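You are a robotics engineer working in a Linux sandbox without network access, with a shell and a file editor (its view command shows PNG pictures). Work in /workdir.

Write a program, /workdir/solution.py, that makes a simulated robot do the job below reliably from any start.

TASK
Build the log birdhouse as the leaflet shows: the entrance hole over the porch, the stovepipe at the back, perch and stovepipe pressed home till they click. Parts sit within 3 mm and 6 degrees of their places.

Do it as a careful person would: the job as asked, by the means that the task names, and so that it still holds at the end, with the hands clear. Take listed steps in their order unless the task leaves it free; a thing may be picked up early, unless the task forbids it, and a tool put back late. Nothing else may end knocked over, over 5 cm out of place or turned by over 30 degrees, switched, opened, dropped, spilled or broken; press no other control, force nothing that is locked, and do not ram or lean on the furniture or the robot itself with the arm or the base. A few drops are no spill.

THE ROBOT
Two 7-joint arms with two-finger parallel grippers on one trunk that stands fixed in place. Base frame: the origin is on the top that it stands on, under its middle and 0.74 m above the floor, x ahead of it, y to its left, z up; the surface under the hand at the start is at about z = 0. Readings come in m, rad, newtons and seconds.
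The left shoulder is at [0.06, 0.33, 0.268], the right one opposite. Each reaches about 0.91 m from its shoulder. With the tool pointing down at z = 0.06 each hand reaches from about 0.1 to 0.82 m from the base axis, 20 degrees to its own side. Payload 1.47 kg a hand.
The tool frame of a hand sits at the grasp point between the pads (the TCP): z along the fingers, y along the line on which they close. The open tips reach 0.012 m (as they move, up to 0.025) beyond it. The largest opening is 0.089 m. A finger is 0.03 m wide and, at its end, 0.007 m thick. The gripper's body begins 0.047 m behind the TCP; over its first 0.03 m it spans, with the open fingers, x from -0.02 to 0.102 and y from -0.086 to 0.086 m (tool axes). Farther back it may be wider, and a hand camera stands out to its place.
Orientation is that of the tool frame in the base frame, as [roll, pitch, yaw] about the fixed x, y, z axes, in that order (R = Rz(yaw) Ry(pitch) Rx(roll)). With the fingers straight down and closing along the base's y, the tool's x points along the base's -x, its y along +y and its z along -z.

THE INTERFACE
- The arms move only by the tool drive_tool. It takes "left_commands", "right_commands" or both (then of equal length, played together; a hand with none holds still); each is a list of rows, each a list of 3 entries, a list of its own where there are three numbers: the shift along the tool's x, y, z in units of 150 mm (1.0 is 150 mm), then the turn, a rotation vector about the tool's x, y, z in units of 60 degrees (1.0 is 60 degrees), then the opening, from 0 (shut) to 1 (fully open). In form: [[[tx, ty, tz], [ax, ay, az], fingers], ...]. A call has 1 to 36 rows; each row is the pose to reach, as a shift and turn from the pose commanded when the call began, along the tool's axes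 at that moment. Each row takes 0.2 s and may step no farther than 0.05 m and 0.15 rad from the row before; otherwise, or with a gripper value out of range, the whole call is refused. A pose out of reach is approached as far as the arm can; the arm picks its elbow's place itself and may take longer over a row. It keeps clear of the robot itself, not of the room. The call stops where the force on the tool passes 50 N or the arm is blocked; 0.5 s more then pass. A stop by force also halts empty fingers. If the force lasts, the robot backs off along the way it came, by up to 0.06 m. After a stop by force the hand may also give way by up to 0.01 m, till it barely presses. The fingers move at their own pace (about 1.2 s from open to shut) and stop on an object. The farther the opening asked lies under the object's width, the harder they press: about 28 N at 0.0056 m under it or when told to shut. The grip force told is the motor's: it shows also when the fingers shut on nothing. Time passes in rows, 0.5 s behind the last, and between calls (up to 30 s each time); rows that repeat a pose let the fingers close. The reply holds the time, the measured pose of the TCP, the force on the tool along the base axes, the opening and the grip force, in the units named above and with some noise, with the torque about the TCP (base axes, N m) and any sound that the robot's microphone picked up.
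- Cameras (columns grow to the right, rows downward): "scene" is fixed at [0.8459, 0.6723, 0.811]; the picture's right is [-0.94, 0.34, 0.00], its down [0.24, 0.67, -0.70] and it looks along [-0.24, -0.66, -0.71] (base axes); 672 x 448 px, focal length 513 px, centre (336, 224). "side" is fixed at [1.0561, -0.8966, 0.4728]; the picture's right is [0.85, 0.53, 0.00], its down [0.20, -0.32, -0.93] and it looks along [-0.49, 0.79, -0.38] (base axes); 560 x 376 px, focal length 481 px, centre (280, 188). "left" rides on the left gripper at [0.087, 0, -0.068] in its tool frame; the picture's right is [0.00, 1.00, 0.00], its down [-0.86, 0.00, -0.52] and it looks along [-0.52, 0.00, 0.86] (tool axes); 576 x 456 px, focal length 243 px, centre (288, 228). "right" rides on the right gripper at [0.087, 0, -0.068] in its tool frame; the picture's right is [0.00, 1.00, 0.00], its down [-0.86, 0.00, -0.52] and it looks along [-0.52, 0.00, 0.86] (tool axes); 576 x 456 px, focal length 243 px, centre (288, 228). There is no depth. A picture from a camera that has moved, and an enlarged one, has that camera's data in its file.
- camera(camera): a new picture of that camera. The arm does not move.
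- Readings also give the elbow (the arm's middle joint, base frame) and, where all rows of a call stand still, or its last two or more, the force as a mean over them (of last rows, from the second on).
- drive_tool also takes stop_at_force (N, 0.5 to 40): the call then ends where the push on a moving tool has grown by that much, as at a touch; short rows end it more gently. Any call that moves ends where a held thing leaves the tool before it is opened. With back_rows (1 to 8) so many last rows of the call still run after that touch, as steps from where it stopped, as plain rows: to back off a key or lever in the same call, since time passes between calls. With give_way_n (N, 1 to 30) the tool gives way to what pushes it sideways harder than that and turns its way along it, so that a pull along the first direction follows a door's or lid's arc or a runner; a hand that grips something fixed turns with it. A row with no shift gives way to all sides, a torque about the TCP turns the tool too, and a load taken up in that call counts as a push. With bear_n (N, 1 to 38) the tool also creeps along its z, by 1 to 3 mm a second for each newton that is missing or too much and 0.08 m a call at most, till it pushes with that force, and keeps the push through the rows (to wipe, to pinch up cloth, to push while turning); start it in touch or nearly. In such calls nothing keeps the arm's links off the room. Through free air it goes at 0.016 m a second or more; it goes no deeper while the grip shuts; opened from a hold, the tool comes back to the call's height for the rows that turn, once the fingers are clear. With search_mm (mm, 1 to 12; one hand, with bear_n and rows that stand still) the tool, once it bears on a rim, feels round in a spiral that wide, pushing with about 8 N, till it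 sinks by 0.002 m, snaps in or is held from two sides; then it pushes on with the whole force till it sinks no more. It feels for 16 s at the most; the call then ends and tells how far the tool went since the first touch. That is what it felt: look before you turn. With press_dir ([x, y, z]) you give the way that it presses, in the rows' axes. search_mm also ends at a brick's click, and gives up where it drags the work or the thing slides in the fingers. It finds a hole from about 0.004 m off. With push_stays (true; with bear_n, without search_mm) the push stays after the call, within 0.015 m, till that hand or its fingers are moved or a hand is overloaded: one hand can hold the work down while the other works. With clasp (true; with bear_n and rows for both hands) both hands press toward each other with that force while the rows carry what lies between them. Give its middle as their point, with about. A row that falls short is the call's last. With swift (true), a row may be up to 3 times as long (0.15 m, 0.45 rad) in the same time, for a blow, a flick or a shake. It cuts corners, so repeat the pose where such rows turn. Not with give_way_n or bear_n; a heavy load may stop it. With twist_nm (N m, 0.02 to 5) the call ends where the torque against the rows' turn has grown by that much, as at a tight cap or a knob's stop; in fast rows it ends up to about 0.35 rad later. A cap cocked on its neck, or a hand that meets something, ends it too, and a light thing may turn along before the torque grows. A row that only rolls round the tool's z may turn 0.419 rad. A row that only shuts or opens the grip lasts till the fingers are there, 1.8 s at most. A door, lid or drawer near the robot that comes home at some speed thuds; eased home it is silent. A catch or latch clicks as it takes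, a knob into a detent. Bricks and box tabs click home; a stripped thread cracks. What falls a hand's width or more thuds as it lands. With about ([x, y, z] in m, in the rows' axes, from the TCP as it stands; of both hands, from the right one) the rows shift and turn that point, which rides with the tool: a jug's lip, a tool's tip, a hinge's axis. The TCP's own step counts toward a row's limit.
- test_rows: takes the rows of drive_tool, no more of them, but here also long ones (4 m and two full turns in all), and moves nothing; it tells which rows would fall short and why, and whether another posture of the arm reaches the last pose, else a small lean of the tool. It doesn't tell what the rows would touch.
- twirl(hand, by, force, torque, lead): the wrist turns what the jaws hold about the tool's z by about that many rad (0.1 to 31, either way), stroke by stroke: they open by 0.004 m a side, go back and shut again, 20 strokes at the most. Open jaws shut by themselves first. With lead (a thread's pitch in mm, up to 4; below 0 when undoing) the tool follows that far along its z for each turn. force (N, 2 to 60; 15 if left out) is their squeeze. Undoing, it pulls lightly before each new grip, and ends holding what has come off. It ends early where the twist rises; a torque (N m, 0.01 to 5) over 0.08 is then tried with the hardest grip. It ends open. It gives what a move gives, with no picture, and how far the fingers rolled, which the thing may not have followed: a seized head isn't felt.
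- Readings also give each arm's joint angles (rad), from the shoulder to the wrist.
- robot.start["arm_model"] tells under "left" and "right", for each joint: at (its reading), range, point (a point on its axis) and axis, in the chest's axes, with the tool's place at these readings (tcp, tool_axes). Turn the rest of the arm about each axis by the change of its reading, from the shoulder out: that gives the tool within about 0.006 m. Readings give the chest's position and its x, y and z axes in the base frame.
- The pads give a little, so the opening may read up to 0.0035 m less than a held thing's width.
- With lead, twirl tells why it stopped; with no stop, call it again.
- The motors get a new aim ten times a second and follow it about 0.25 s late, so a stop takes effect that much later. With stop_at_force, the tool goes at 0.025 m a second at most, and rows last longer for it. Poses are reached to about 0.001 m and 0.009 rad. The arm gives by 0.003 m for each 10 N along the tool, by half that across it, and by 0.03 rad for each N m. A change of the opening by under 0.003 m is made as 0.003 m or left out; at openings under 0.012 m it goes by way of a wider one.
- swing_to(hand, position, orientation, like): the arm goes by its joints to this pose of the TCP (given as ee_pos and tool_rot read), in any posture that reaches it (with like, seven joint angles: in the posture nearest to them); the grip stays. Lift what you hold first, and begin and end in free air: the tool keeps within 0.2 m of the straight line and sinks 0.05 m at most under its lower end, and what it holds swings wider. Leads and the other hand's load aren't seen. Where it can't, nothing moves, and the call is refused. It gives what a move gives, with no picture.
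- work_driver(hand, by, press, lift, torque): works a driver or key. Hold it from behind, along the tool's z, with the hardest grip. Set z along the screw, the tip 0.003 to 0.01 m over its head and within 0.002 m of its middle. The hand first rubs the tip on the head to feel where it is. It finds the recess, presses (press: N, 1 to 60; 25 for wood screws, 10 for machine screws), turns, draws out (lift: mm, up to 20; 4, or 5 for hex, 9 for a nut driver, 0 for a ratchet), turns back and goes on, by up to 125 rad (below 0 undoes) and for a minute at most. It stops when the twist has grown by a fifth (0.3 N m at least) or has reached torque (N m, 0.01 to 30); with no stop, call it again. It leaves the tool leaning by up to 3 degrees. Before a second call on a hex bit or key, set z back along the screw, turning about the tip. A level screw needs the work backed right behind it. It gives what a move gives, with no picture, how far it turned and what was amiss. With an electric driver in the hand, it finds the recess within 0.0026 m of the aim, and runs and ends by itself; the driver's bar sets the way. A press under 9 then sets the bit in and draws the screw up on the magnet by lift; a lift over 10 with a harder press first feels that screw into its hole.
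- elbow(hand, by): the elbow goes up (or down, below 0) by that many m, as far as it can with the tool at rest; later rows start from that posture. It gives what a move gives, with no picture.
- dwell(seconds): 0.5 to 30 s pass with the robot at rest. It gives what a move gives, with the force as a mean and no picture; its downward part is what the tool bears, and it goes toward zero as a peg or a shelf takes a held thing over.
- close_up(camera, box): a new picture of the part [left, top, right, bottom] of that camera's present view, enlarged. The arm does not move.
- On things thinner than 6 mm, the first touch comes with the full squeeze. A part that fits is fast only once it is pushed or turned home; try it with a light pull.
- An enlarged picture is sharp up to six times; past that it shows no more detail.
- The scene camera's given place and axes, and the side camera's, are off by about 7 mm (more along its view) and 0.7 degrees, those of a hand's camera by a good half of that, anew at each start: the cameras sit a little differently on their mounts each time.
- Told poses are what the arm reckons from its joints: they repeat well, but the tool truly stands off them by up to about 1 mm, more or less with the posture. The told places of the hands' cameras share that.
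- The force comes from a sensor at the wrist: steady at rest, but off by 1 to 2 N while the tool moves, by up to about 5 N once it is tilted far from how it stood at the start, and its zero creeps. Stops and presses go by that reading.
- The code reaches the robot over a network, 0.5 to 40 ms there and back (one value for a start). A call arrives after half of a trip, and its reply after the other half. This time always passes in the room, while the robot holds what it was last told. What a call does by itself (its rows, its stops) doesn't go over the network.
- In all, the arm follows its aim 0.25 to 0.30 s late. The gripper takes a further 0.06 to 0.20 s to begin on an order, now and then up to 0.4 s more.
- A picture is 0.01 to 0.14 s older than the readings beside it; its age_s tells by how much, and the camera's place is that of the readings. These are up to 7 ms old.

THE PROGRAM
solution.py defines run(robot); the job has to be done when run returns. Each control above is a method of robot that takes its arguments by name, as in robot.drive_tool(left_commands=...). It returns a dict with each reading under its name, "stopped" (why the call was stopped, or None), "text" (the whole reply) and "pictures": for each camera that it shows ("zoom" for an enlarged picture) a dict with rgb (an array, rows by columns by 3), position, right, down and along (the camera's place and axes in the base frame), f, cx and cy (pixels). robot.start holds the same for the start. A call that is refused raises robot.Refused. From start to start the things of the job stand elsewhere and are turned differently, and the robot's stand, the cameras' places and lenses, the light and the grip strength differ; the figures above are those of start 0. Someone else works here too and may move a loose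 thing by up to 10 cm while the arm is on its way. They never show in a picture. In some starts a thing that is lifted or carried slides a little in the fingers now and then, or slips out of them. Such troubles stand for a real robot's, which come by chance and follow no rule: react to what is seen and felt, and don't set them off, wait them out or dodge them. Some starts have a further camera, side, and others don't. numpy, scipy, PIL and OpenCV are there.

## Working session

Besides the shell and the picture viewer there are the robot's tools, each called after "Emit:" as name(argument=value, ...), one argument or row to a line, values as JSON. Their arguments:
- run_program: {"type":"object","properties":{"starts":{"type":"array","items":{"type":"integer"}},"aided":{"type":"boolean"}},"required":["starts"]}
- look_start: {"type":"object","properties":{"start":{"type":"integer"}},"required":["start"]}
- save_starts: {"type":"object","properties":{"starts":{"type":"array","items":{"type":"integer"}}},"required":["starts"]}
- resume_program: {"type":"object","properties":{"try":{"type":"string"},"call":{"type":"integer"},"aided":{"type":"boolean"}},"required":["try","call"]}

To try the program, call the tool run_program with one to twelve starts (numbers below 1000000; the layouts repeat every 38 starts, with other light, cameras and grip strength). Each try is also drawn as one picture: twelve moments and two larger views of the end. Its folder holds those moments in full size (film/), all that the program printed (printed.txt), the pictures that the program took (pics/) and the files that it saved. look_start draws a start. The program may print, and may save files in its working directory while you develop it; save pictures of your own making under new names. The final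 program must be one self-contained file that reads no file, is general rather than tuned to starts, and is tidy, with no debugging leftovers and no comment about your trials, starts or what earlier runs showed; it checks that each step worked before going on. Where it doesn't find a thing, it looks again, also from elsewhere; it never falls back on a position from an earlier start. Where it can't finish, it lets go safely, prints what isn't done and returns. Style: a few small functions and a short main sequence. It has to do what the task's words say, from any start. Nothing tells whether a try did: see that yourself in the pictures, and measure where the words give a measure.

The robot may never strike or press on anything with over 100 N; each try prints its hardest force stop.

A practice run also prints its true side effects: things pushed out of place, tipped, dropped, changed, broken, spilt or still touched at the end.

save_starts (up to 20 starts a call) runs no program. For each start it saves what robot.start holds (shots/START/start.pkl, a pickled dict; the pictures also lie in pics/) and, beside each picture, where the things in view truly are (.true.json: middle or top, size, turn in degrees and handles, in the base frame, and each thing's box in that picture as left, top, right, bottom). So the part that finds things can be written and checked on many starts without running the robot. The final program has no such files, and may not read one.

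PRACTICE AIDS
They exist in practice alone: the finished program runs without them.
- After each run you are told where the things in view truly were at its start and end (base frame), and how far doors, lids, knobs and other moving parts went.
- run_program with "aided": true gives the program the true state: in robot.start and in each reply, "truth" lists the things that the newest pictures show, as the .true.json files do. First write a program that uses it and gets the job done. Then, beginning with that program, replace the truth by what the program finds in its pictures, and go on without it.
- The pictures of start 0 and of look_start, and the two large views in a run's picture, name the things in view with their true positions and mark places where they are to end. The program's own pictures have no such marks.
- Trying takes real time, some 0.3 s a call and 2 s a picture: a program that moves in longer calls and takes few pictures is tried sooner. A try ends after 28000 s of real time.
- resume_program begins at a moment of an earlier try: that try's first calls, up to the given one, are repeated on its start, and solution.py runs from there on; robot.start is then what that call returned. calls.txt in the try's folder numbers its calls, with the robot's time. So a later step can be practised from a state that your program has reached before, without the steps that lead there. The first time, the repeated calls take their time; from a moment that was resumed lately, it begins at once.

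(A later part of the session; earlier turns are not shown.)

```bash
cd /workdir; for s in 15 4; do sed -n '/STEP stovepipe/,$p' runs/022_start$s/log.txt | grep -v "refine\|fetched" | cut -c1-140 | head -34; done
```

```text
 588  833s STEP stovepipe
 588  833s FETCH stovepipe left cost 7.0 at [661.  250.1  17. ] to [409.7  -0.8 190. ] tilt 29/55 G [18.   4.  22.6] open 26 real 1397
 594  845s  feel (6,) short 0.0 [0.7 0.5 0. ] F [-1.5  0.8  0.1]
 595  847s  feel (4, 1) short 0.0 [0.6 0.1 0.1] F [-1.4  1.   0. ]
 598  850s  inhand None gap 15.3 sup 0.23 slip [-0.1  0.  -0.1 -0.   0.  -0. ] vs goal [-157.7  294.9  203.2  -46.9   75.1  -41.9]
 603  855s   bed [-0.1  0.8] 227 0.89
 603  855s  inhand None gap 15.3 sup 0.33 slip [ 0.2 -0.  -0.   0.  -0.  -0. ] vs goal [26.   0.9  1.8  0.1  0.  -0.1]
 605  857s   bed [-0.1  0.3] 230 0.75
 605  857s  inhand None gap 15.3 sup 0.30 slip [ 0.2  0.  -0.  -0.  -0.   0. ] vs goal [14.  -0.6  0.2  0.1  0.  -0.1]
 608  863s  feel (6, 1) short 3.7 [ 0.4 -0.6  3.7] F [-1.1 -2.3  3. ]
 611  865s  seat [ 0.4  0.1 -0.1  0.  -0.3  0.1] sup 0.62
 616  874s  feel (4, 1) short 0.0 [ 0.3  0.2 -0.4] F [-1.   0.4  0.3]
 617  875s PRINT stovepipe: the stovepipe did not click
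 624  880s LOSE stovepipe [409.4  -1.8 186. ]
 624  880s  seat [-0.  -1.   0.4 -0.  -0.1 -0.5] sup 0.11
 624  880s PRINT stovepipe: the stovepipe is not in its place
 657  920s FOUND; missing [] [('st', 431, -216, 17, 0)]
 657  920s FETCH stovepipe right cost 7.1 at [ 431.3 -215.7   16.9] to [409.7  -0.8 190. ] tilt 29/55 G [18.  -4.  22.6] open 26 real 1535
 663  936s  feel (6,) short 0.0 [ 0.2 -0.8  0.3] F [0.2 0.4 0.5]
 664  937s  feel (4, 1) short 0.0 [ 0.3 -0.2  0.4] F [0.6 0.1 0.9]
 667  940s  inhand None gap 15.3 sup 0.32 slip [-0.2  0.  -0.1  0.   0.   0. ] vs goal [-161.5  -59.6  208.3   21.6   81.    19.7]
 672  946s   bed [-0.6  0.1] 227 0.83
 672  946s  inhand None gap 15.3 sup 0.35 slip [ 0.2  0.  -0.   0.   0.  -0. ] vs goal [29.8 -0.3  1.5  0.4 -0.   0.1]
 674  947s   bed [-0.5  0. ] 230 0.68
 674  947s  inhand None gap 15.3 sup 0.35 slip [ 0.1  0.  -0.1  0.   0.   0. ] vs goal [13.9  0.2  0.2 -0.1  0.   0.1]
 677  953s  feel (6, 1) short 3.9 [-0.1  0.   3.9] F [ 0.  -0.2  1.6]
 682  958s    !! heard thud
 683  959s    !! heard thud
 687  962s LOSE stovepipe [409.6  -0.6 186. ]
 687  962s  seat [-0.   0.2  0.1  0.  -0.2  0.1] sup 0.09
 687  962s PRINT stovepipe: the stovepipe is not in its place
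 693  969s FOUND; missing [] [('st', 378, -173, 17, 0)]
 693  969s DETOUR stovepipe right cost 8.7 at [ 378.3 -172.8   17.1] to [ 410. -170.   17.] tilt 18/18 G [10.9 -0.  20.6] open 26 real 1733
 700 1008s  feel (6,) short 0.0 [-0.  -0.4 -0.5] F [0.4 0.1 0.7]
 678  959s STEP stovepipe
 678  959s FETCH stovepipe left cost 7.3 at [579.8 344.9  16.9] to [409.4 -51.1 189.5] tilt 29/55 G [18.  -4.  22.6] open 26 real 1605
 685  969s  feel (6,) short 0.0 [-0.3  0.2  0.8] F [0.5 0.  0.2]
 686  971s  feel (4, 1) short 0.0 [-0.4  0.3  0.3] F [0.6 0.1 0.1]
 689  974s  inhand None gap 14.9 sup 0.66 slip [-3.3  0.4 -2.5  0.  -0.3 -0.1] vs goal [-161.2   99.8  422.5   69.3   65.5   59.8]
 694  980s   bed [ 1.4 -0.4] 196 0.83
 694  980s  inhand None gap 14.9 sup 0.62 slip [ 0.1 -0.  -0.1  0.  -0.  -0. ] vs goal [19.4 -1.2 -0.5 -0.2 -0.2  0.1]
 696  981s   bed [ 1.4 -0.6] 206 0.77
 696  981s  inhand None gap 14.9 sup 0.63 slip [ 0. -0. -0.  0. -0.  0.] vs goal [14.1 -0.4 -0.   0.3  0.2 -0.2]
 699  986s  feel (6, 1) short 0.0 [ 0.4 -0.2 -0.1] F [0.8 0.1 0.2]
 702  989s  seat [ 0.4 -1.3  0.2 -0.  -0.4 -0.4] sup 0.82
 707  998s  feel (4, 1) short 6.7 [ 0.2 -0.4  6.7] F [0.8 0.1 1.1]
 708 1001s    !! heard snap
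 708 1001s  press (12,) None [410.3 -51.9 247. ] [-1.2  1.5 12. ]
 712 1007s PRINT END real 1706 leant 0
```

View /workdir/runs/022_start15/film.png

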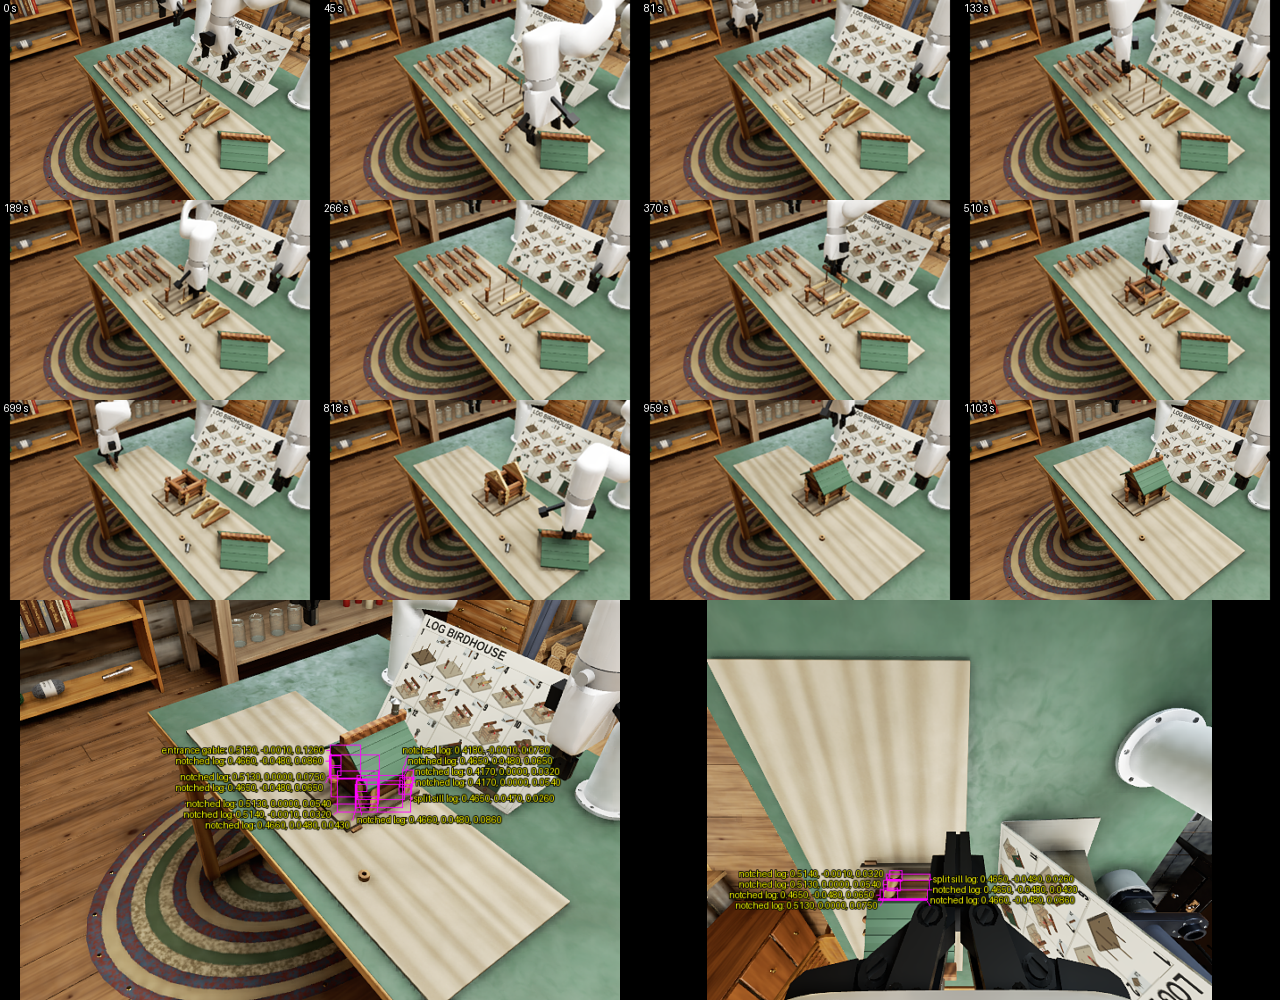

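```bash
cd /workdir && cat > crop.py <<'E'
import cv2,sys,numpy as np
# crop.py cols x0 y0 x1 y1 scale files...
c,x0,y0,x1,y1=map(int,sys.argv[1:6]);k=float(sys.argv[6]);ims=[]
for f in sys.argv[7:]:
    im=cv2.resize(cv2.imread(f)[y0:y1,x0:x1],None,fx=k,fy=k,interpolation=cv2.INTER_CUBIC);ims.append(cv2.putText(im,f.split('/')[-2][-7:]+' '+f.split('/')[-1][:10],(3,14),0,.5,(0,0,255),2))
ims+=[ims[0]*0]*(-len(ims)%c);cv2.imwrite('/tmp/m.png',cv2.vconcat([cv2.hconcat(ims[i:i+c]) for i in range(0,len(ims),c)]))
E
R=runs/022_start15; python3 crop.py 4 208 120 368 320 2 $R/d0593_refine.jpg $R/d0598_hand.jpg $R/d0605_hand.jpg $R/d0611_seat.jpg runs/022_start4/d0684_refine.jpg runs/022_start4/d0689_hand.jpg runs/022_start4/d0696_hand.jpg runs/022_start4/d0702_seat.jpg
```

```text
(no output)
```

View /tmp/m.png

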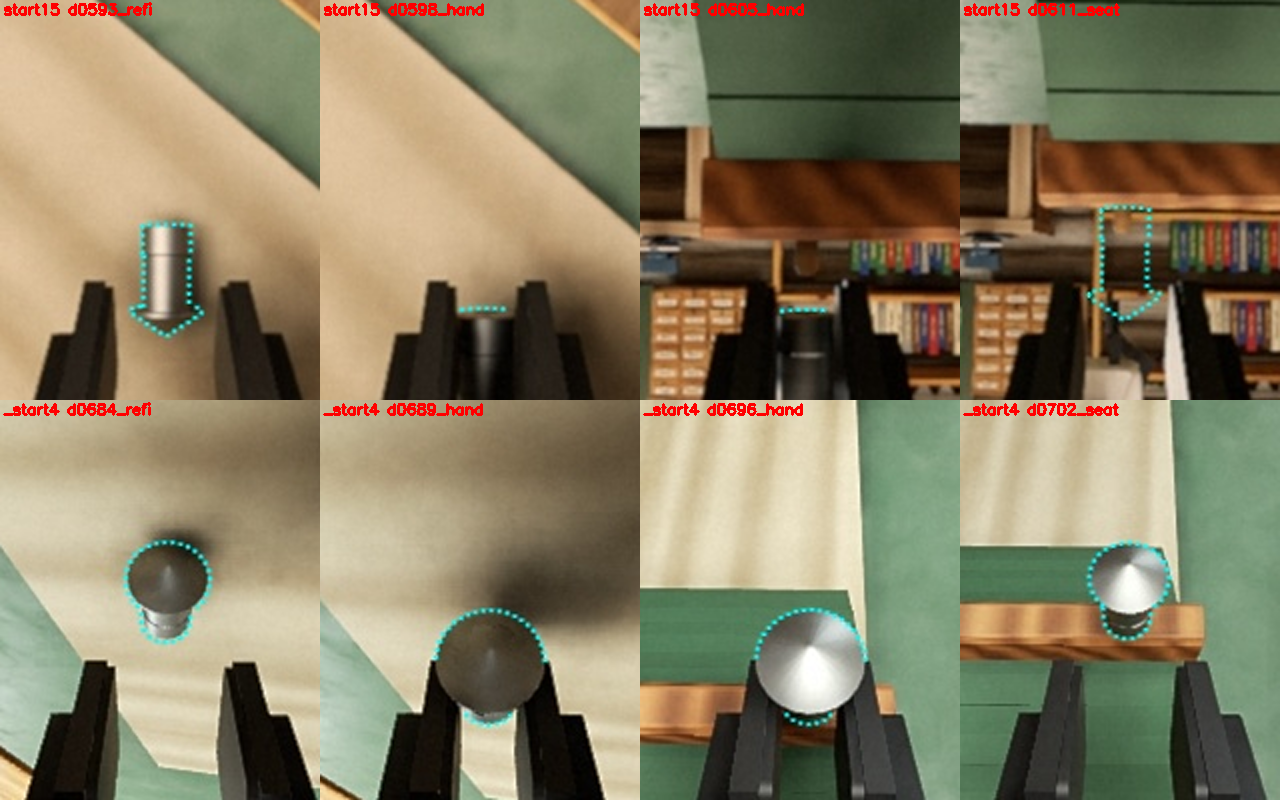

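```bash
cd /workdir && show(){ awk -v pat="$2" -v n=$3 '{a[NR]=$0} $0~pat && !d {for(i=NR-n;i<=NR;i++) print a[i]; d=1}' runs/022_start$1/log.txt | cut -c1-150; echo; }; show 2 "log did not go over" 30 | grep -v refine; show 2 "gable did not go over" 27| grep -v refine;  show 3 "gable did not go over" 28| grep -v refine
```

```text
 459  657s STEP log
 459  657s FETCH log right cost 5.3 at [ 708.2 -418.7   17.6] to [465.  -98.2  85.9] tilt 17/27 G [ 5.2  9.3 22.1] open 32 real 1009
 464  665s  feel (6,) short 0.0 [-0.2  0.1  0.2] F [-0.2  1.3  0.1]
 465  666s  feel (4, 1) short 0.0 [0.3 0.5 0.5] F [-0.2  1.3  0. ]
 468  669s  inhand None gap 22.8 sup 0.77 slip [-0.4  1.5  1.8  8.2 -3.8  1.3] vs goal [-242.2  320.6  -53.8   13.6  -15.4 -111.5]
 468  669s  fetched None gap 22.8 q3 -0.58
 473  675s   bed [ 0.2 -0.6] 33 0.32
 473  675s  inhand None gap 22.8 sup 0.66 slip [-0.1  0.   0.   0.4 -0.1  0. ] vs goal [-0.2  1.  39.7  0.2 -0.   0. ]
 475  676s   bed [ 0.1 -0.1] 37 0.29
 475  676s  inhand None gap 22.8 sup 0.69 slip [ 0.   0.   0.  -0.  -0.1  0. ] vs goal [-0.1  0.  30.6  0.2 -0.1  0.1]
 478  681s  feel (3.5, 1.5) short 10.7 [ 0.4  0.3 10.7] F [-0.3  1.4 -0.3]
 480  682s   bed [ 0.3 -0.2] 38 0.40
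 480  682s  inhand None gap 22.4 sup 0.61 slip [-0.2 -0.  -0.3  1.6 -0.7  0.2] vs goal [-0.3 -0.4 32.2  1.3 -0.6  0.3]
 483  686s  feel (3.5, 1.5) short 11.3 [-0.2 -0.  11.3] F [-0.4  1.2  0.7]
 485  687s   bed [ 0.4 -0.3] 37 0.40
 485  687s  inhand None gap 22.4 sup 0.64 slip [-0.   0.   0.1  0.2 -0.2 -0. ] vs goal [-0.8  0.3 31.3 -0.  -0.   0.3]
 488  691s  feel (3.5, 1.5) short 11.1 [-0.9 -0.4 11.1] F [-0.6  1.3  0.1]
 490  692s   bed [ 0.3 -0.4] 37 0.35
 490  692s  inhand None gap 22.4 sup 0.64 slip [-0.1  0.   0.1  0.5 -0.1 -0.1] vs goal [-0.3 -0.3 31.6  0.5 -0.1  0.2]
 493  696s  feel (3.5, 1.5) short 11.9 [ 0.6 -0.1 11.9] F [-0.3  1.1  0.5]
 495  697s   bed [ 0.3 -0.4] 38 0.44
 495  697s  inhand None gap 22.4 sup 0.69 slip [-0.1  0.2  0.4 -0.   0.  -0. ] vs goal [ 0.3  0.  31.5  0.   0.1  0.2]
 498  701s  feel (3.5, 1.5) short 11.7 [-0.6  0.6 11.7] F [-0.4  1.3 -0.2]
 500  702s   bed [ 0.4 -0.2] 38 0.39
 500  702s  inhand None gap 22.4 sup 0.74 slip [ 0.1 -0.1  0.   0.9 -0.9  0.6] vs goal [-0.6  0.6 31.7  0.9 -0.8  0.3]
 503  706s  feel (3.5, 1.5) short 11.9 [ 0.6  0.2 11.9] F [-0.3  1.3  0.5]
 505  707s   bed [ 0.4 -0.3] 36 0.33
 505  707s  inhand None gap 22.4 sup 0.65 slip [-0.1  0.1  0.2  0.2 -0.1  0.1] vs goal [ 0.8  0.3 31.5  0.   0.1  0. ]
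 508  711s  feel (3.5, 1.5) short 12.6 [ 0.1 -0.1 12.6] F [-0.1  1.2  0.7]
 508  711s PRINT log: the log did not go over the pins

 566  788s  feel (6,) short 0.0 [ 0.2  0.2 -0.2] F [ 0.  -0.1  0. ]
 567  789s  feel (4, 1) short 0.0 [ 0.3  0.6 -0. ] F [-0.4 -0.2  0.1]
 570  792s  inhand None gap 10.0 sup 0.97 slip [-0.7  0.1 -0.1 -0.1  0.3  0. ] vs goal [-121.4  -74.3  -65.2    0.    -0.2  103.7]
 570  792s  fetched None gap 10.0 q3 0.01
 574  797s   bed [-0.1  0.2] 11 0.25
 574  797s  inhand None gap 10.0 sup 0.91 slip [ 0.1  0.  -0.3 -0.   0.1  0. ] vs goal [-0.1  0.4 24.2  0.1  0.3  0.3]
 576  798s   bed [-0.2  0.2] 11 0.24
 576  798s  inhand None gap 10.0 sup 0.93 slip [-0.  -0.  -0.3 -0.   0.2  0. ] vs goal [-0.1 -0.7 20.8 -0.2 -0.  -0.2]
 579  803s  feel (3.5, 1.5) short 5.1 [ 0.7 -1.   5. ] F [-0.5 -0.1  0.4]
 581  804s   bed [-0.1  0.2] 11 0.28
 581  804s  inhand None gap 10.0 sup 0.92 slip [-0.  -0.  -0.2 -0.   0.1  0. ] vs goal [-0.9 -0.1 19.8  0.4  0.4  0.3]
 584  809s  feel (3.5, 1.5) short 4.5 [-0.1  0.8  4.4] F [-0.7  0.9  0.7]
 586  810s   bed [-0.1  0.3] 11 0.23
 586  810s  inhand None gap 10.0 sup 0.91 slip [-0.  -0.  -0.2 -0.   0.1  0. ] vs goal [ 1.  -0.  20.2 -0.  -0.4 -0.2]
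 589  815s  feel (3.5, 1.5) short 2.0 [-0.  -1.   1.8] F [-0.7 -1.4 -0.5]
 591  816s   bed [-0.1  0.2] 11 0.25
 591  816s  inhand None gap 10.0 sup 0.92 slip [-0.  -0.  -0.2  0.   0.1  0. ] vs goal [-0.6  0.  20.8 -0.1  0.3 -0.1]
 594  821s  feel (3.5, 1.5) short 4.3 [-0.1  0.6  4.2] F [-0.5 -0.4  0.7]
 596  822s   bed [0.2 0.2] 11 0.25
 596  822s  inhand None gap 10.0 sup 0.94 slip [-0.   0.  -0.1 -0.   0.  -0. ] vs goal [ 0.2  0.4 20.   0.   0.2  0.1]
 599  826s  feel (3.5, 1.5) short 10.2 [-0.3 -0.4 10.1] F [-0.7  0.3  1.2]
 601  828s   bed [0.2 0.1] 11 0.25
 601  828s  inhand None gap 10.0 sup 0.94 slip [-0.  -0.  -0.1 -0.   0.   0. ] vs goal [ 0.3  0.2 20.4  0.2 -0.3  0.1]
 604  832s  feel (3.5, 1.5) short 9.9 [0.3 0.2 9.9] F [-0.4  0.   0.6]
 606  833s   bed [0.4 0.2] 11 0.23
 606  833s  inhand None gap 10.0 sup 0.94 slip [-0.  -0.  -0.1 -0.   0.   0. ] vs goal [-0.1  0.1 19.6  0.3  0.1 -0. ]
 609  837s  feel (3.5, 1.5) short 9.7 [0.2 0.1 9.7] F [-0.3  0.2  0.9]
 609  837s PRINT entrance gable: the gable did not go over the pins

 511  751s  feel (6,) short 0.0 [-0.5  0.3 -0. ] F [ 0.1  0.2 -0.1]
 512  753s  feel (4, 1) short 0.0 [ 0.1 -0.1 -0.3] F [0.1 0.3 0. ]
 515  756s  inhand None gap 9.9 sup 0.97 slip [-0.1  0.1 -0.2  0.   0.2 -0. ] vs goal [-134.9  -48.   -65.2    0.    -0.3   90. ]
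 515  756s  fetched None gap 9.9 q3 -0.12
 519  761s   bed [0.2 0.3] 11 0.23
 519  761s  inhand None gap 9.9 sup 0.87 slip [ 1.   0.  -0.4  0.  -0.2 -0. ] vs goal [ 1.3 -0.  26.6  0.1 -0.2  0.1]
 521  762s   bed [0.4 0. ] 12 0.28
 521  762s  inhand None gap 9.9 sup 0.89 slip [ 0.1  0.  -0.1  0.  -0.1 -0. ] vs goal [ 0.   0.2 19.5  0.2 -0.3  0.1]
 524  768s  feel (3.5, 1.5) short 5.8 [ 0.1 -0.4  5.8] F [ 0.3 -0.1  0.4]
 526  770s   bed [0.2 0.2] 11 0.22
 526  770s  inhand None gap 9.9 sup 0.92 slip [-0.   0.  -0.3  0.1  0.2 -0. ] vs goal [-1.   0.3 18.9 -0.1  0.5  0.1]
 529  774s  feel (3.5, 1.5) short 11.5 [-0.1 -0.5 11.5] F [ 0.1  0.6 -0.4]
 531  775s   bed [-0.   0.2] 12 0.21
 531  775s  inhand None gap 9.9 sup 0.91 slip [-0.   0.  -0.1  0.  -0.1 -0. ] vs goal [-0.  -0.8 21.2  0.2 -0.2  0. ]
 534  779s  feel (3.5, 1.5) short 11.8 [ 0.2 -0.4 11.8] F [0.2 0.1 0.5]
 536  780s   bed [0.1 0.4] 11 0.21
 536  780s  inhand None gap 9.9 sup 0.87 slip [-0.  -0.  -0.2 -0.   0.  -0. ] vs goal [-0.6  0.6 19.7 -0.3 -0.   0. ]
 539  785s  feel (3.5, 1.5) short 5.6 [-0.9  0.2  5.5] F [-0.3  0.2  0.3]
 541  786s   bed [0.1 0.4] 11 0.23
 541  786s  inhand None gap 9.9 sup 0.90 slip [-0.  -0.  -0.2 -0.   0.1  0. ] vs goal [-0.   0.1 19.7 -0.  -0.3  0. ]
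 544  791s  feel (3.5, 1.5) short 4.8 [0.6 0.3 4.8] F [0.7 0.4 0.2]
 546  792s   bed [-0.3  0.2] 11 0.22
 546  792s  inhand None gap 9.9 sup 0.87 slip [-0.   0.  -0.2  0.   0.   0. ] vs goal [ 1.3 -0.3 20.4 -0.1 -0.1 -0. ]
 549  797s  feel (3.5, 1.5) short 11.1 [ 0.4  0.3 11.1] F [0.2 0.3 0. ]
 551  798s   bed [-0.2  0.1] 11 0.25
 551  798s  inhand None gap 9.9 sup 0.92 slip [ 0.  -0.  -0.2  0.  -0.   0. ] vs goal [ 0.4 -0.5 19.9 -0.1 -0.2 -0.5]
 554  802s  feel (3.5, 1.5) short 11.1 [ 0.4  0.  11.1] F [0.  0.6 0.2]
 554  802s PRINT entrance gable: the gable did not go over the pins
```

```bash
cd /workdir && show(){ awk -v pat="$2" -v n=$3 '{a[NR]=$0} $0~pat && !d {for(i=NR-n;i<=NR;i++) print a[i]; d=1}' runs/022_start$1/log.txt | cut -c1-150; echo; }; show 15 "sill did not go" 12 | grep -v "refine\|bed"; show 3 "sill has slipped" 8| grep -v "refine\|bed"; sed -n '2,32p' runs/022_start4/log.txt | cut -c1-170 | grep -v "bed\|refine\|feel"; grep -h -B3 -A5 "stop:.*left the tool" runs/022_start4/log.txt runs/022_start3/log.txt | grep "inhand\|stop:\|LOSE\|FOUND\|heard" | cut -c1-150 | tail -16; sed -n 66,84p runs/022_start4/calls.txt | tr '\n' ';'
```

```text
 128  203s  feel (6,) short 0.0 [0.3 1.  0. ] F [ 0.  -0.3  0.2]
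 129  205s  feel (4, 1) short 3.0 [0.2 0.3 3. ] F [ 0.3 -0.3  0.5]
 132  208s  inhand None gap 21.9 sup 0.86 slip [-0.6 -0.  -1.5  0.4  0.2  0.1] vs goal [-168.6  -44.9   -0.5    0.4   -0.2  -90.3]
 132  208s  fetched None gap 21.9 q3 -0.08
 136  213s  inhand None gap 21.9 sup 0.92 slip [-1.   0.1 -1.  -0.3  1.9  0. ] vs goal [-1.4 -0.1 92.  -0.3  1.6  0.2]
 139  218s  feel (3.5, 1.5) short 0.0 [-0.5 -0.1 -0.5] F [0.7 0.  0.1]
 140  222s  feel (8,) short 4.2 [0.2 0.3 4.2] F [0.2 0.  0.7]
 141  224s  press (np.float64(5.7), 1.2) None [493.7 -47.6  60. ] [-0.8 -1.2  5.1]
 142  227s  press (np.float64(8.0), 1.8) None [494.  -47.3  60. ] [-1.2 -0.9  7.7]
 143  230s  press (np.float64(8.0), 2.4) None [494.1 -47.5  60. ] [-0.2 -0.5  6.5]
 143  230s PRINT sill: the sill did not go all the way down

 134  213s  feel (6,) short 0.0 [-0.7 -0.  -0.5] F [0.1 0.  0.1]
 135  216s  feel (4, 1) short 3.2 [ 0.3 -0.8  3. ] F [ 0.  -0.2  0.3]
 138  218s  inhand None gap 22.0 sup 0.79 slip [-0.6  0.1 -0.5 -0.2  0.1  0.1] vs goal [-219.9  -46.4    0.9   -0.     0.3  -90.1]
 138  218s  fetched None gap 22.0 q3 -0.08
 142  223s  inhand None gap 22.0 sup 0.88 slip [-0.6  0.1 -4.3 -0.   5.8  0.1] vs goal [-0.3 -0.4 87.8  0.2  5.7  0.2]
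 142  223s PRINT sill: the sill has slipped too far in the fingers

  66   84s STEP perch
  66   84s FETCH perch left cost 1.3 at [607.5 141.2  16.9] to [564.6 -50.8  20. ] tilt 32/55 G [33.   0.  20.9] open 24 real 157
  79  129s  inhand None gap 15.2 sup 1.00 slip [-1.3 -0.1 -0.9  0.   0.1  0. ] vs goal [   7.7    9.   198.9 -106.1   36.8 -101.4]
  79  129s  fetched None gap 15.2 q3 -0.31
  81  130s PRINT perch: it found no way there; nothing moved
  85  139s LOSE perch [560.  140.   14.4]
  94  148s FOUND; missing [] [('pe', 560, 139, 17, 0)]
  94  148s FETCH perch left cost 1.0 at [560.3 138.6  16.8] to [564.6 -50.8  20. ] tilt 32/55 G [33.   0.  20.9] open 24 real 209
 105  161s  inhand None gap 15.2 sup 0.98 slip [-3.2  0.  -0.6  0.   1.   0.1] vs goal [   7.9  -38.2  185.5 -123.6   11.1 -119.6]
 105  161s  fetched None gap 15.2 q3 -0.36
 107  162s PRINT perch: it found no way there; nothing moved
 111  171s LOSE perch [560.  140.   14.4]
 120  180s FOUND; missing [] [('pe', 560, 140, 17, 0)]
 120  180s FETCH perch left cost 1.6 at [560.3 139.7  16.9] to [564.6 -50.8  20. ] tilt 22/65 G [28.8  0.  21.1] open 24 real 245
 130  192s  inhand None gap 15.2 sup 1.00 slip [-1.6 -0.2 -1.5 -0.   0.3 -0.1] vs goal [   7.6  -38.6  187.8 -124.4   10.9 -119. ]
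 132  194s    !! heard thud
 132  194s    stop: ft hand): the held thing left the tool; the commanded pose is no
 132  194s LOSE perch [561.4 141.3 136.2]
 140  202s FOUND; missing [] [('pe', 558, 117, 17, 0)]
 504  716s  inhand None gap 22.0 sup 0.96 slip [ 0.2  0.2 -0.9 -0.   0.2  0.3] vs goal [-152.5  416.6  -55.5   -0.     0.2  -88.6]
 506  719s    stop: ght hand): the held thing left the tool; the commanded pose is n
 506  719s LOSE log [ 585.4 -205.8  121.8]
 514  727s FOUND; missing [] [('lo', 601, -258, 20, 0)]
 547  783s  inhand None gap 22.3 sup 0.99 slip [-1.6  0.4 -3.1 -8.4 -0.1 -0.9] vs goal [-181.7   71.8   -0.5   -6.5    6.8  -92.3]
 549  788s    stop: ght hand): the held thing left the tool; the commanded pose is n
 549  788s LOSE log [ 559.3 -420.1   52.1]
 558  800s FOUND; missing [] [('lo', 557, -382, 20, 0)]
 726 1042s  inhand None gap 15.9 sup 0.96 slip [ 0.2  0.   0.2  0.   0.  -0.1] vs goal [-31.6 411.3 -77.2  -5.2   1.8 103.3]
 728 1045s    stop: ft hand): the held thing left the tool; the commanded pose is no
 728 1045s LOSE roof [485.  398.4 107.4]
 736 1054s FOUND; missing [] [('ro', 450, 440, 8, 0)]
66 84.1 s camera;67 115.2 s swing_to;68 116.2 s drive_tool;69 117.9 s swing_to;70 119.3 s swing_to;71 121.3 s drive_tool;72 121.3 s camera;73 122.7 s drive_tool;74 122.7 s camera;75 124.8 s drive_tool;76 126.1 s drive_tool;77 127.3 s drive_tool;78 128.9 s drive_tool;79 128.9 s camera;80 130.2 s drive_tool;81 131.6 s swing_to;82 132.6 s drive_tool;83 136.5 s drive_tool;84 139.0 s drive_tool;
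```

```bash
cd /workdir && ls && wc -l src/*.py && cat src/f_build.py
```

```text
build.py
colstat.py
core0.py
crop.py
dev
dv.py
ed.py
kin.py
lg.sh
lib0.py
lib1.py
m3.py
m_base.py
m_grip.py
m_parts.py
m_parts2.py
montage.py
mount0.pkl
pics
runs
shapefit.py
shots
sol.py
solution.py
src
start0
t_b.py
t_c.py
t_col.py
t_f.py
t_g.py
t_h.py
t_ik.py
t_ik2.py
t_k.py
t_l.py
t_p.py
t_s.py
t_v.py
tools.py
v
  179 src/a_geom.py
  182 src/b_view.py
   88 src/b_zsearch.py
   49 src/b_zzfind.py
  178 src/c_arm.py
  175 src/d_plan.py
  210 src/e_bench.py
  348 src/f_build.py
 1409 total


# ---------------------------------------------------------------- choosing the next move

def havens(bench, part, count, shunning=()):
    """For each way round, the roomiest few places on the board to set the part down: pairs of cost and pose."""
    taken = (relief(bench.others(part)) > 0) | (np.abs(bench.floor - bench.base.pose[2, 3] + 11) > 1)
    room = cv2.distanceTransform(np.uint8(~taken), cv2.DIST_L2, 3)
    places, found = level(np.arange(390, 680, 10), np.arange(-420, 421, 10), 0).reshape(-1, 3), []
    for yaw in range(0, 360, 30):
        around = room[cells_of(places[:, None] + carry(turn('z', yaw), part_skin(part.kind, 9)))].min(1)
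        cost = (3 * ramp(around, 40, 8) + ramp(places[:, 0], 560, 680) + 1e3 * (around < 8)
                + norm(places[:, :2] - part.pose[:2, 3], axis=1) / 300)
        for spot in shunning:
            cost += 6 * ramp(norm(places[:, :2] - spot[:2, 3], axis=1), 200, 100)
        for _ in range(count):
            best = cost.argmin()
            if cost[best] < 1e3:
                found.append((cost[best], bench.lying(part, *places[best, :2], yaw)))
            cost += 1e3 * (norm(places - places[best], axis=1) < 70)
    return sorted(found, key=lambda haven: haven[0])


def set_downs(kind, places):
    """The poses in which a hand may leave a part at these places; a log may be left rolled."""
    rolls = (0, 30, -30, 55, -55) if kind == 'log' else (0,)
    return [(cost + abs(angle) / 8 + drop / 2, shift(z=drop) @ pose @ turn('x', angle))
            for cost, pose in places for angle in rolls for drop in (0, 4)]


def detour(bench, part, goals, direct):
    """The best move, if any, to a place from which the part's goal is easier to reach than by the direct move."""
    clutter, places, limit = bench.clutter(part), [], direct.cost - 2.5 if direct else 14
    if not can_grip(bench.arms, part, clutter):
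        return None
    for cost, pose in havens(bench, part, 3):
        onward = cheapest(bench.arms, Part(part.kind, pose), goals, clutter, min([limit] + [c + 2 - cost for c, _ in places]))
        if onward:
            places.append((cost + onward.cost, pose))
    places.sort(key=lambda place: place[0])
    if not places:
        return None
    return cheapest(bench.arms, part, set_downs(part.kind, places[:4]), clutter, direct.cost + places[0][0] if direct else 40)


def clear_way(bench, part, seat):
    """A move, if any, that takes away a loose part which keeps the hand from this one or from its seat."""
    stuck = not can_grip(bench.arms, part, bench.clutter(part))
    spot = part.pose if stuck else seat
    near = sorted((norm(carry(other.pose, part_skin(other.kind, 9)) - spot[:3, 3], axis=1).min(), index, other)
                  for index, other in enumerate(bench.loose()) if other is not part)
    near = [other for distance, _, other in near if distance < 110]
    if stuck and not can_grip(bench.arms, part, bench.clutter(part, *near)):
        return None
    for other in sorted(near, key=lambda other: stuck and not can_grip(bench.arms, part, bench.clutter(part, other))):
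        places = havens(bench, other, 1, (part.pose, seat))[:6]
        move = places and cheapest(bench.arms, other, set_downs(other.kind, places), bench.clutter(other))
        if move:
            return move
    return None


def next_move(bench, parts, seat):
    """A move that seats one of the parts, or else one that prepares for that; None if no grasp serves."""
    parts = sorted(parts, key=lambda part: norm(part.pose[:2, 3] - seat[:2, 3]))
    goals, move = seats(parts[0].kind, seat), None
    for part in parts:
        move = cheapest(bench.arms, part, goals, bench.clutter(part), move.cost if move else 30) or move
        if move and move.cost < 3.5:
            break
    if move:
        move.final = True
    for part in parts:
        if not move or (move.final and move.part is part and move.cost > 7 + 3 * (part.kind in PLUGS)):
            move = detour(bench, part, goals, move) or move
    for part in parts:
        move = move or clear_way(bench, part, seat)
    return move


# ---------------------------------------------------------------- handling parts

def confirm(bench, move):
    """Makes sure that the part is still where the move was planned for, and corrects for small errors."""
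    part, before = move.part, move.part.pose
    if not bench.refine(part, [move.arm.picture()]):
        bench.lose(part)
    distance, angle = apart(move.origin, part.pose)
    if bench.lost or distance > 4 or angle > 8:
        raise Trouble(f'the {part.kind} is not where it was')
    if part.kind == 'log':
        move.grasp = turn('x', roll(before) - roll(part.pose)) @ move.grasp


def fetch(bench, move):
    """Grips the part and lifts it a little. A sill is widest at the bottom, so the fingertips feel for the board."""
    arm, part = move.arm, move.part
    bench.travel(arm, part.pose @ move.grasp @ shift(z=-BACK), opening=move.opening)
    for _ in range(2):
        confirm(bench, move)
        tool = part.pose @ move.grasp
        if apart(arm.aim, tool @ shift(z=-BACK))[0] < 1.5:
            break
        arm.slide(tool @ shift(z=-BACK), rest=2)
    deeper, bench.handling = 3 * (part.kind == 'sill'), move
    if arm.feel(tool @ shift(z=-4), 6) > 1 or arm.feel(tool @ shift(z=deeper), 4, 1) > 2 + deeper:
        raise Trouble(f'the fingers met something beside the {part.kind}')
    arm.grip(0)
    check_grip(move)
    arm.move(arm.rows(arm.aim, shift(z=12) @ tool, 4), rest=2)
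    measure_grasp(move)


def gripping(move):
    return move.arm.opening == 0 and -7 < move.arm.gap - GRIPS[move.part.kind][0] < 2.5


def check_grip(move):
    if not gripping(move):
        raise Trouble(f'the {move.part.kind} is not in the fingers')


SLIPS = [np.zeros(6)] + [np.eye(6)[k] * size * sign for k, size in ((0, 4), (0, 9), (2, 4), (4, 5), (4, 12))
                         for sign in (1, -1)]


def measure_grasp(move):
    """Sees how the part sits in the fingers."""
    check_grip(move)
    arm, shape = move.arm, move.part.shape
    view = arm.picture()
    pose = view.tool @ inv(move.grasp)
    closing = move.grasp[:3, 1] * (0, 1, 1) / norm(move.grasp[1:3, 1])
    place = (move.grasp @ shift(z=18))[0, 3], 0, GRIPS[move.part.kind][1]
    axes = frame(place, np.transpose([(1, 0, 0), closing, np.cross((1, 0, 0), closing)]))
    spread = np.array([3, 0.4, 2, 6 if move.part.kind in ('log', 'sill') else 0.3, 3, 0.3])
    kept = align(shape, pose, [view], spread * (0.3, 1, 0.3, 1, 0.3, 1), (3, 2, 1.5), axes)
    slipped = max((align(shape, pose @ axes @ twist(slip) @ inv(axes), [view], spread, reaches, axes)
                   for slip in SLIPS for reaches in ((12, 8, 5, 3, 2), (5, 3, 2))),
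                  key=lambda pose: evidence(shape, pose, [view]))
    move.part.pose = slipped if evidence(shape, slipped, [view]) > evidence(shape, kept, [view]) + 7 else kept
    seen = marks(shape, move.part.pose, [view])
    if len(seen) > 40 and seen.mean() < 0.4:
        raise Trouble(f'the {move.part.kind} sits oddly in the fingers')
    move.grasp = inv(move.part.pose) @ view.tool


def hold_over(bench, move, height):
    """Brings the part to this height over its goal, checking how it sits in the fingers."""
    arm, pose, width = move.arm, shift(z=height) @ move.goal, GRIPS[move.part.kind][0]
    if norm(arm.aim[:2, 3] - (pose @ move.grasp)[:2, 3]) > 15 or apart(arm.aim, pose @ move.grasp)[1] > 5:
        bench.travel(arm, pose @ move.grasp, move)
    else:
        arm.slide(pose @ move.grasp, rest=2)
    for _ in range(4):
        measure_grasp(move)
        if np.isinf(bench.clutter(move.part).cost(arm, (shift(z=6) @ move.goal @ move.grasp)[None], width, width + 2)[0]):
            raise Trouble(f'the {move.part.kind} has slipped too far in the fingers')
        distance, angle = apart(move.part.pose, pose)
        arm.slide(pose @ move.grasp, rest=2)
        if distance < 2.5 and angle < 2:
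            break


def lower(move):
    """Lowers the part till it rests. Returns how high over its goal that is."""
    tool = move.goal @ move.grasp
    if move.arm.feel(shift(z=7) @ tool, 8) < 2:
        move.arm.feel(shift(z=-2.5) @ tool, 4, 1)
    return clearance(move)


def clearance(move):
    return move.arm.tool[2, 3] - (move.goal @ move.grasp)[2, 3]


def let_go(bench, move):
    arm, bench.handling = move.arm, None
    arm.grip(max(arm.gap, GRIPS[move.part.kind][0]) + 6)
    arm.drive(arm.rows(arm.aim, arm.aim @ shift(z=-BACK)) + [arm.aim @ shift(z=-BACK)] * 2)


def set_down(bench, move):
    """Sets the part down on the board, or the roof on the gables."""
    hold_over(bench, move, 20)
    if lower(move) > 6:
        raise Trouble(f'the {move.part.kind} met something on its way down')
    let_go(bench, move)
    move.part.pose = move.goal


ALONG = [(0, 0), (2, 0), (-2, 0), (0, 1.6), (0, -1.6), (4, 0), (-4, 0)]
AROUND = [(0, 0)] + [(r * np.cos(a), r * np.sin(a)) for r, step in ((1.5, 6), (3, 3)) for a in CIRCLE[::step]]


def thread(bench, move):
    """Lowers a log or gable over its two pins."""
    tips = bench.base.pose[2, 3] + 81 + (0 if move.part.kind == 'sill' else 5.25) - move.goal[2, 3]
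    for nudge in ALONG:
        hold_over(bench, move, tips + 11)
        move.arm.slide(move.goal @ shift(*nudge, tips + 10) @ move.grasp)
        if move.arm.feel(move.goal @ shift(*nudge, tips - 6) @ move.grasp, 3.5, 1.5) < 1.5:
            break
    else:
        raise Trouble(f'the {move.part.kind} did not go over the pins')
    move.goal = move.goal @ shift(*nudge)
    lower(move)
    for radius in (1.2, 1.8, 2.4):
        if clearance(move) > 1.3:
            move.arm.press(5 + move.arm.force[2].clip(-3, 3), radius)
    if clearance(move) > 2:
        raise Trouble(f'the {move.part.kind} did not go all the way down')
    let_go(bench, move)


def plug(bench, move):
    """Starts the perch in its hole, or the stovepipe on its peg."""
    hold_over(bench, move, 14)
    move.arm.clicked = False
    for nudge in AROUND:
        move.arm.slide(shift(*nudge, 13) @ move.goal @ move.grasp, rest=1)
        check_grip(move)
        if move.arm.feel(shift(*nudge, 0) @ move.goal @ move.grasp, 6, 1) < 5:
            return let_go(bench, move)
    raise Trouble(f'the {move.part.kind} did not find its place')


def press_home(bench, part):
    """Presses on the top of the perch or the stovepipe with the fingertips till it clicks."""
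    arm, top = bench.working, carry(part.pose, part_skin(part.kind, 9))[:, 2].max() + fingertip(0)
    tools = np.array([shift(*part.pose[:2, 3], top) @ turn('z', yaw) @ DOWN for yaw in range(0, 360, 30)])
    tool = tools[bench.clutter(part).cost(arm, tools, 2, 4).argmin()]
    bench.travel(arm, shift(z=20) @ tool, opening=0)
    arm.slide(shift(z=12) @ tool, rest=2)
    if arm.feel(shift(z=-4) @ tool, 4, 1) > 0:
        for force in (12, 20, 28, 38):
            if not arm.clicked:
                arm.press(force)
    arm.slide(shift(z=BACK) @ tool, rest=2)
    if not arm.clicked:
        raise Trouble(f'the {part.kind} did not click')


def back_out(bench):
    """Ends a move that went wrong. A part that is still in the fingers is set down on the board."""
    move = bench.handling
    if move and gripping(move):
        width = GRIPS[move.part.kind][0]
        places = [(4, move.origin)] + set_downs(move.part.kind, havens(bench, move.part, 2))
        tools = np.array([pose @ move.grasp for _, pose in places])
        costs = bench.clutter(move.part).cost(move.arm, tools, width, width + 6) + [cost for cost, _ in places]
        move.goal = places[costs.argmin()][1]
        bench.travel(move.arm, shift(z=20) @ move.goal @ move.grasp, move)
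        lower(move)
    if move:
        move.part.pose = move.arm.aim @ inv(move.grasp)
        bench.failed.append(move.origin @ move.grasp)
        bench.lose(move.part)
        let_go(bench, move)


# ---------------------------------------------------------------- the job

def candidates(bench, name):
    """The loose parts that may go in next. Gables are told apart by the hole, the roof's ends by the peg."""
    kind = name.split()[-1]
    parts = [part for part in bench.loose() if part.kind == kind]
    if kind == 'gable' and len(parts) == 2:
        return [max(parts, key=lambda gable: rim_support(gable, bench.side_views(gable)))]
    if kind == 'roof' and parts:
        parts[0].pose = fit('roof', parts[0].pose, bench.side_views(parts[0]))
    if not parts:
        raise Trouble(f'the {name} was not found')
    return parts


def advance(bench, name, seat):
    """Makes one move toward putting the named part in. Returns the part once it is in."""
    if bench.lost or name.split()[-1] in bench.missing():
        bench.find_missing()
    move = next_move(bench, candidates(bench, name), seat)
    if not move:
        raise Trouble(f'the fingers cannot get at the {name}')
    fetch(bench, move)
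    if not move.final:
        return set_down(bench, move)
    {'roof': set_down, 'perch': plug, 'stovepipe': plug}.get(move.part.kind, thread)(bench, move)
    move.part.pose, move.part.placed = seat, True
    return move.part


def check_seat(bench, part):
    """Looks whether the part is in its place, first from where the hand is."""
    views = [bench.working.picture()]
    for bearing in (None, 0, 90):
        if bearing is not None:
            views.append(bench.look(part.pose[:3, 3] + (0, 0, 25), 230, [bearing + k for k in (20, -20, 160, 200)], 58))
        views = [view for view in views if view]
        for view in views:
            view.cover(bench.others(part))
        pose = align(part.shape, part.pose, views, (1.5, 1.5, 1.5, 1.5, 1.5, 1.5))
        distance, angle = apart(pose, part.pose)
        if support(part.shape, pose, views) > 0.6 and distance < 3 and angle < 5:
            return pose
    part.pose, part.placed = pose, False
    if support(part.shape, pose, views) < 0.6:
        bench.lose(part)
    raise Trouble(f'the {part.kind} is not in its place')


def install(bench, name, seat):
    """Puts the named part in, in as many moves and attempts as it takes."""
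    part = None
    for _ in range(14):
        try:
            back_out(bench)
            part = part if part and part.placed else advance(bench, name, bench.bed(name).pose @ seat)
            if part:
                pose = check_seat(bench, part)
                if part.kind in PLUGS:
                    press_home(bench, part)
                if part.kind == 'roof':
                    part.pose = pose
                return
        except (Trouble, bench.refusal) as trouble:
            print(f'{name}: {trouble}')
    raise Trouble(f'the {name} could not be put in')


def withdraw(bench):
    """Sets down what a hand still holds, and takes the hands clear."""
    for step in (back_out, Bench.park):
        try:
            step(bench)
        except (Trouble, bench.refusal) as trouble:
            print(trouble)


def run(robot):
    bench, steps = Bench(robot), list(STEPS)
    try:
        get_to_know(bench)
        while steps:
            install(bench, *steps[0])
            steps.pop(0)
    except (Trouble, robot.Refused) as trouble:
        print(f'Stopped: {trouble}. Not put in: {", ".join(name for name, _ in steps)}.')
    withdraw(bench)
```

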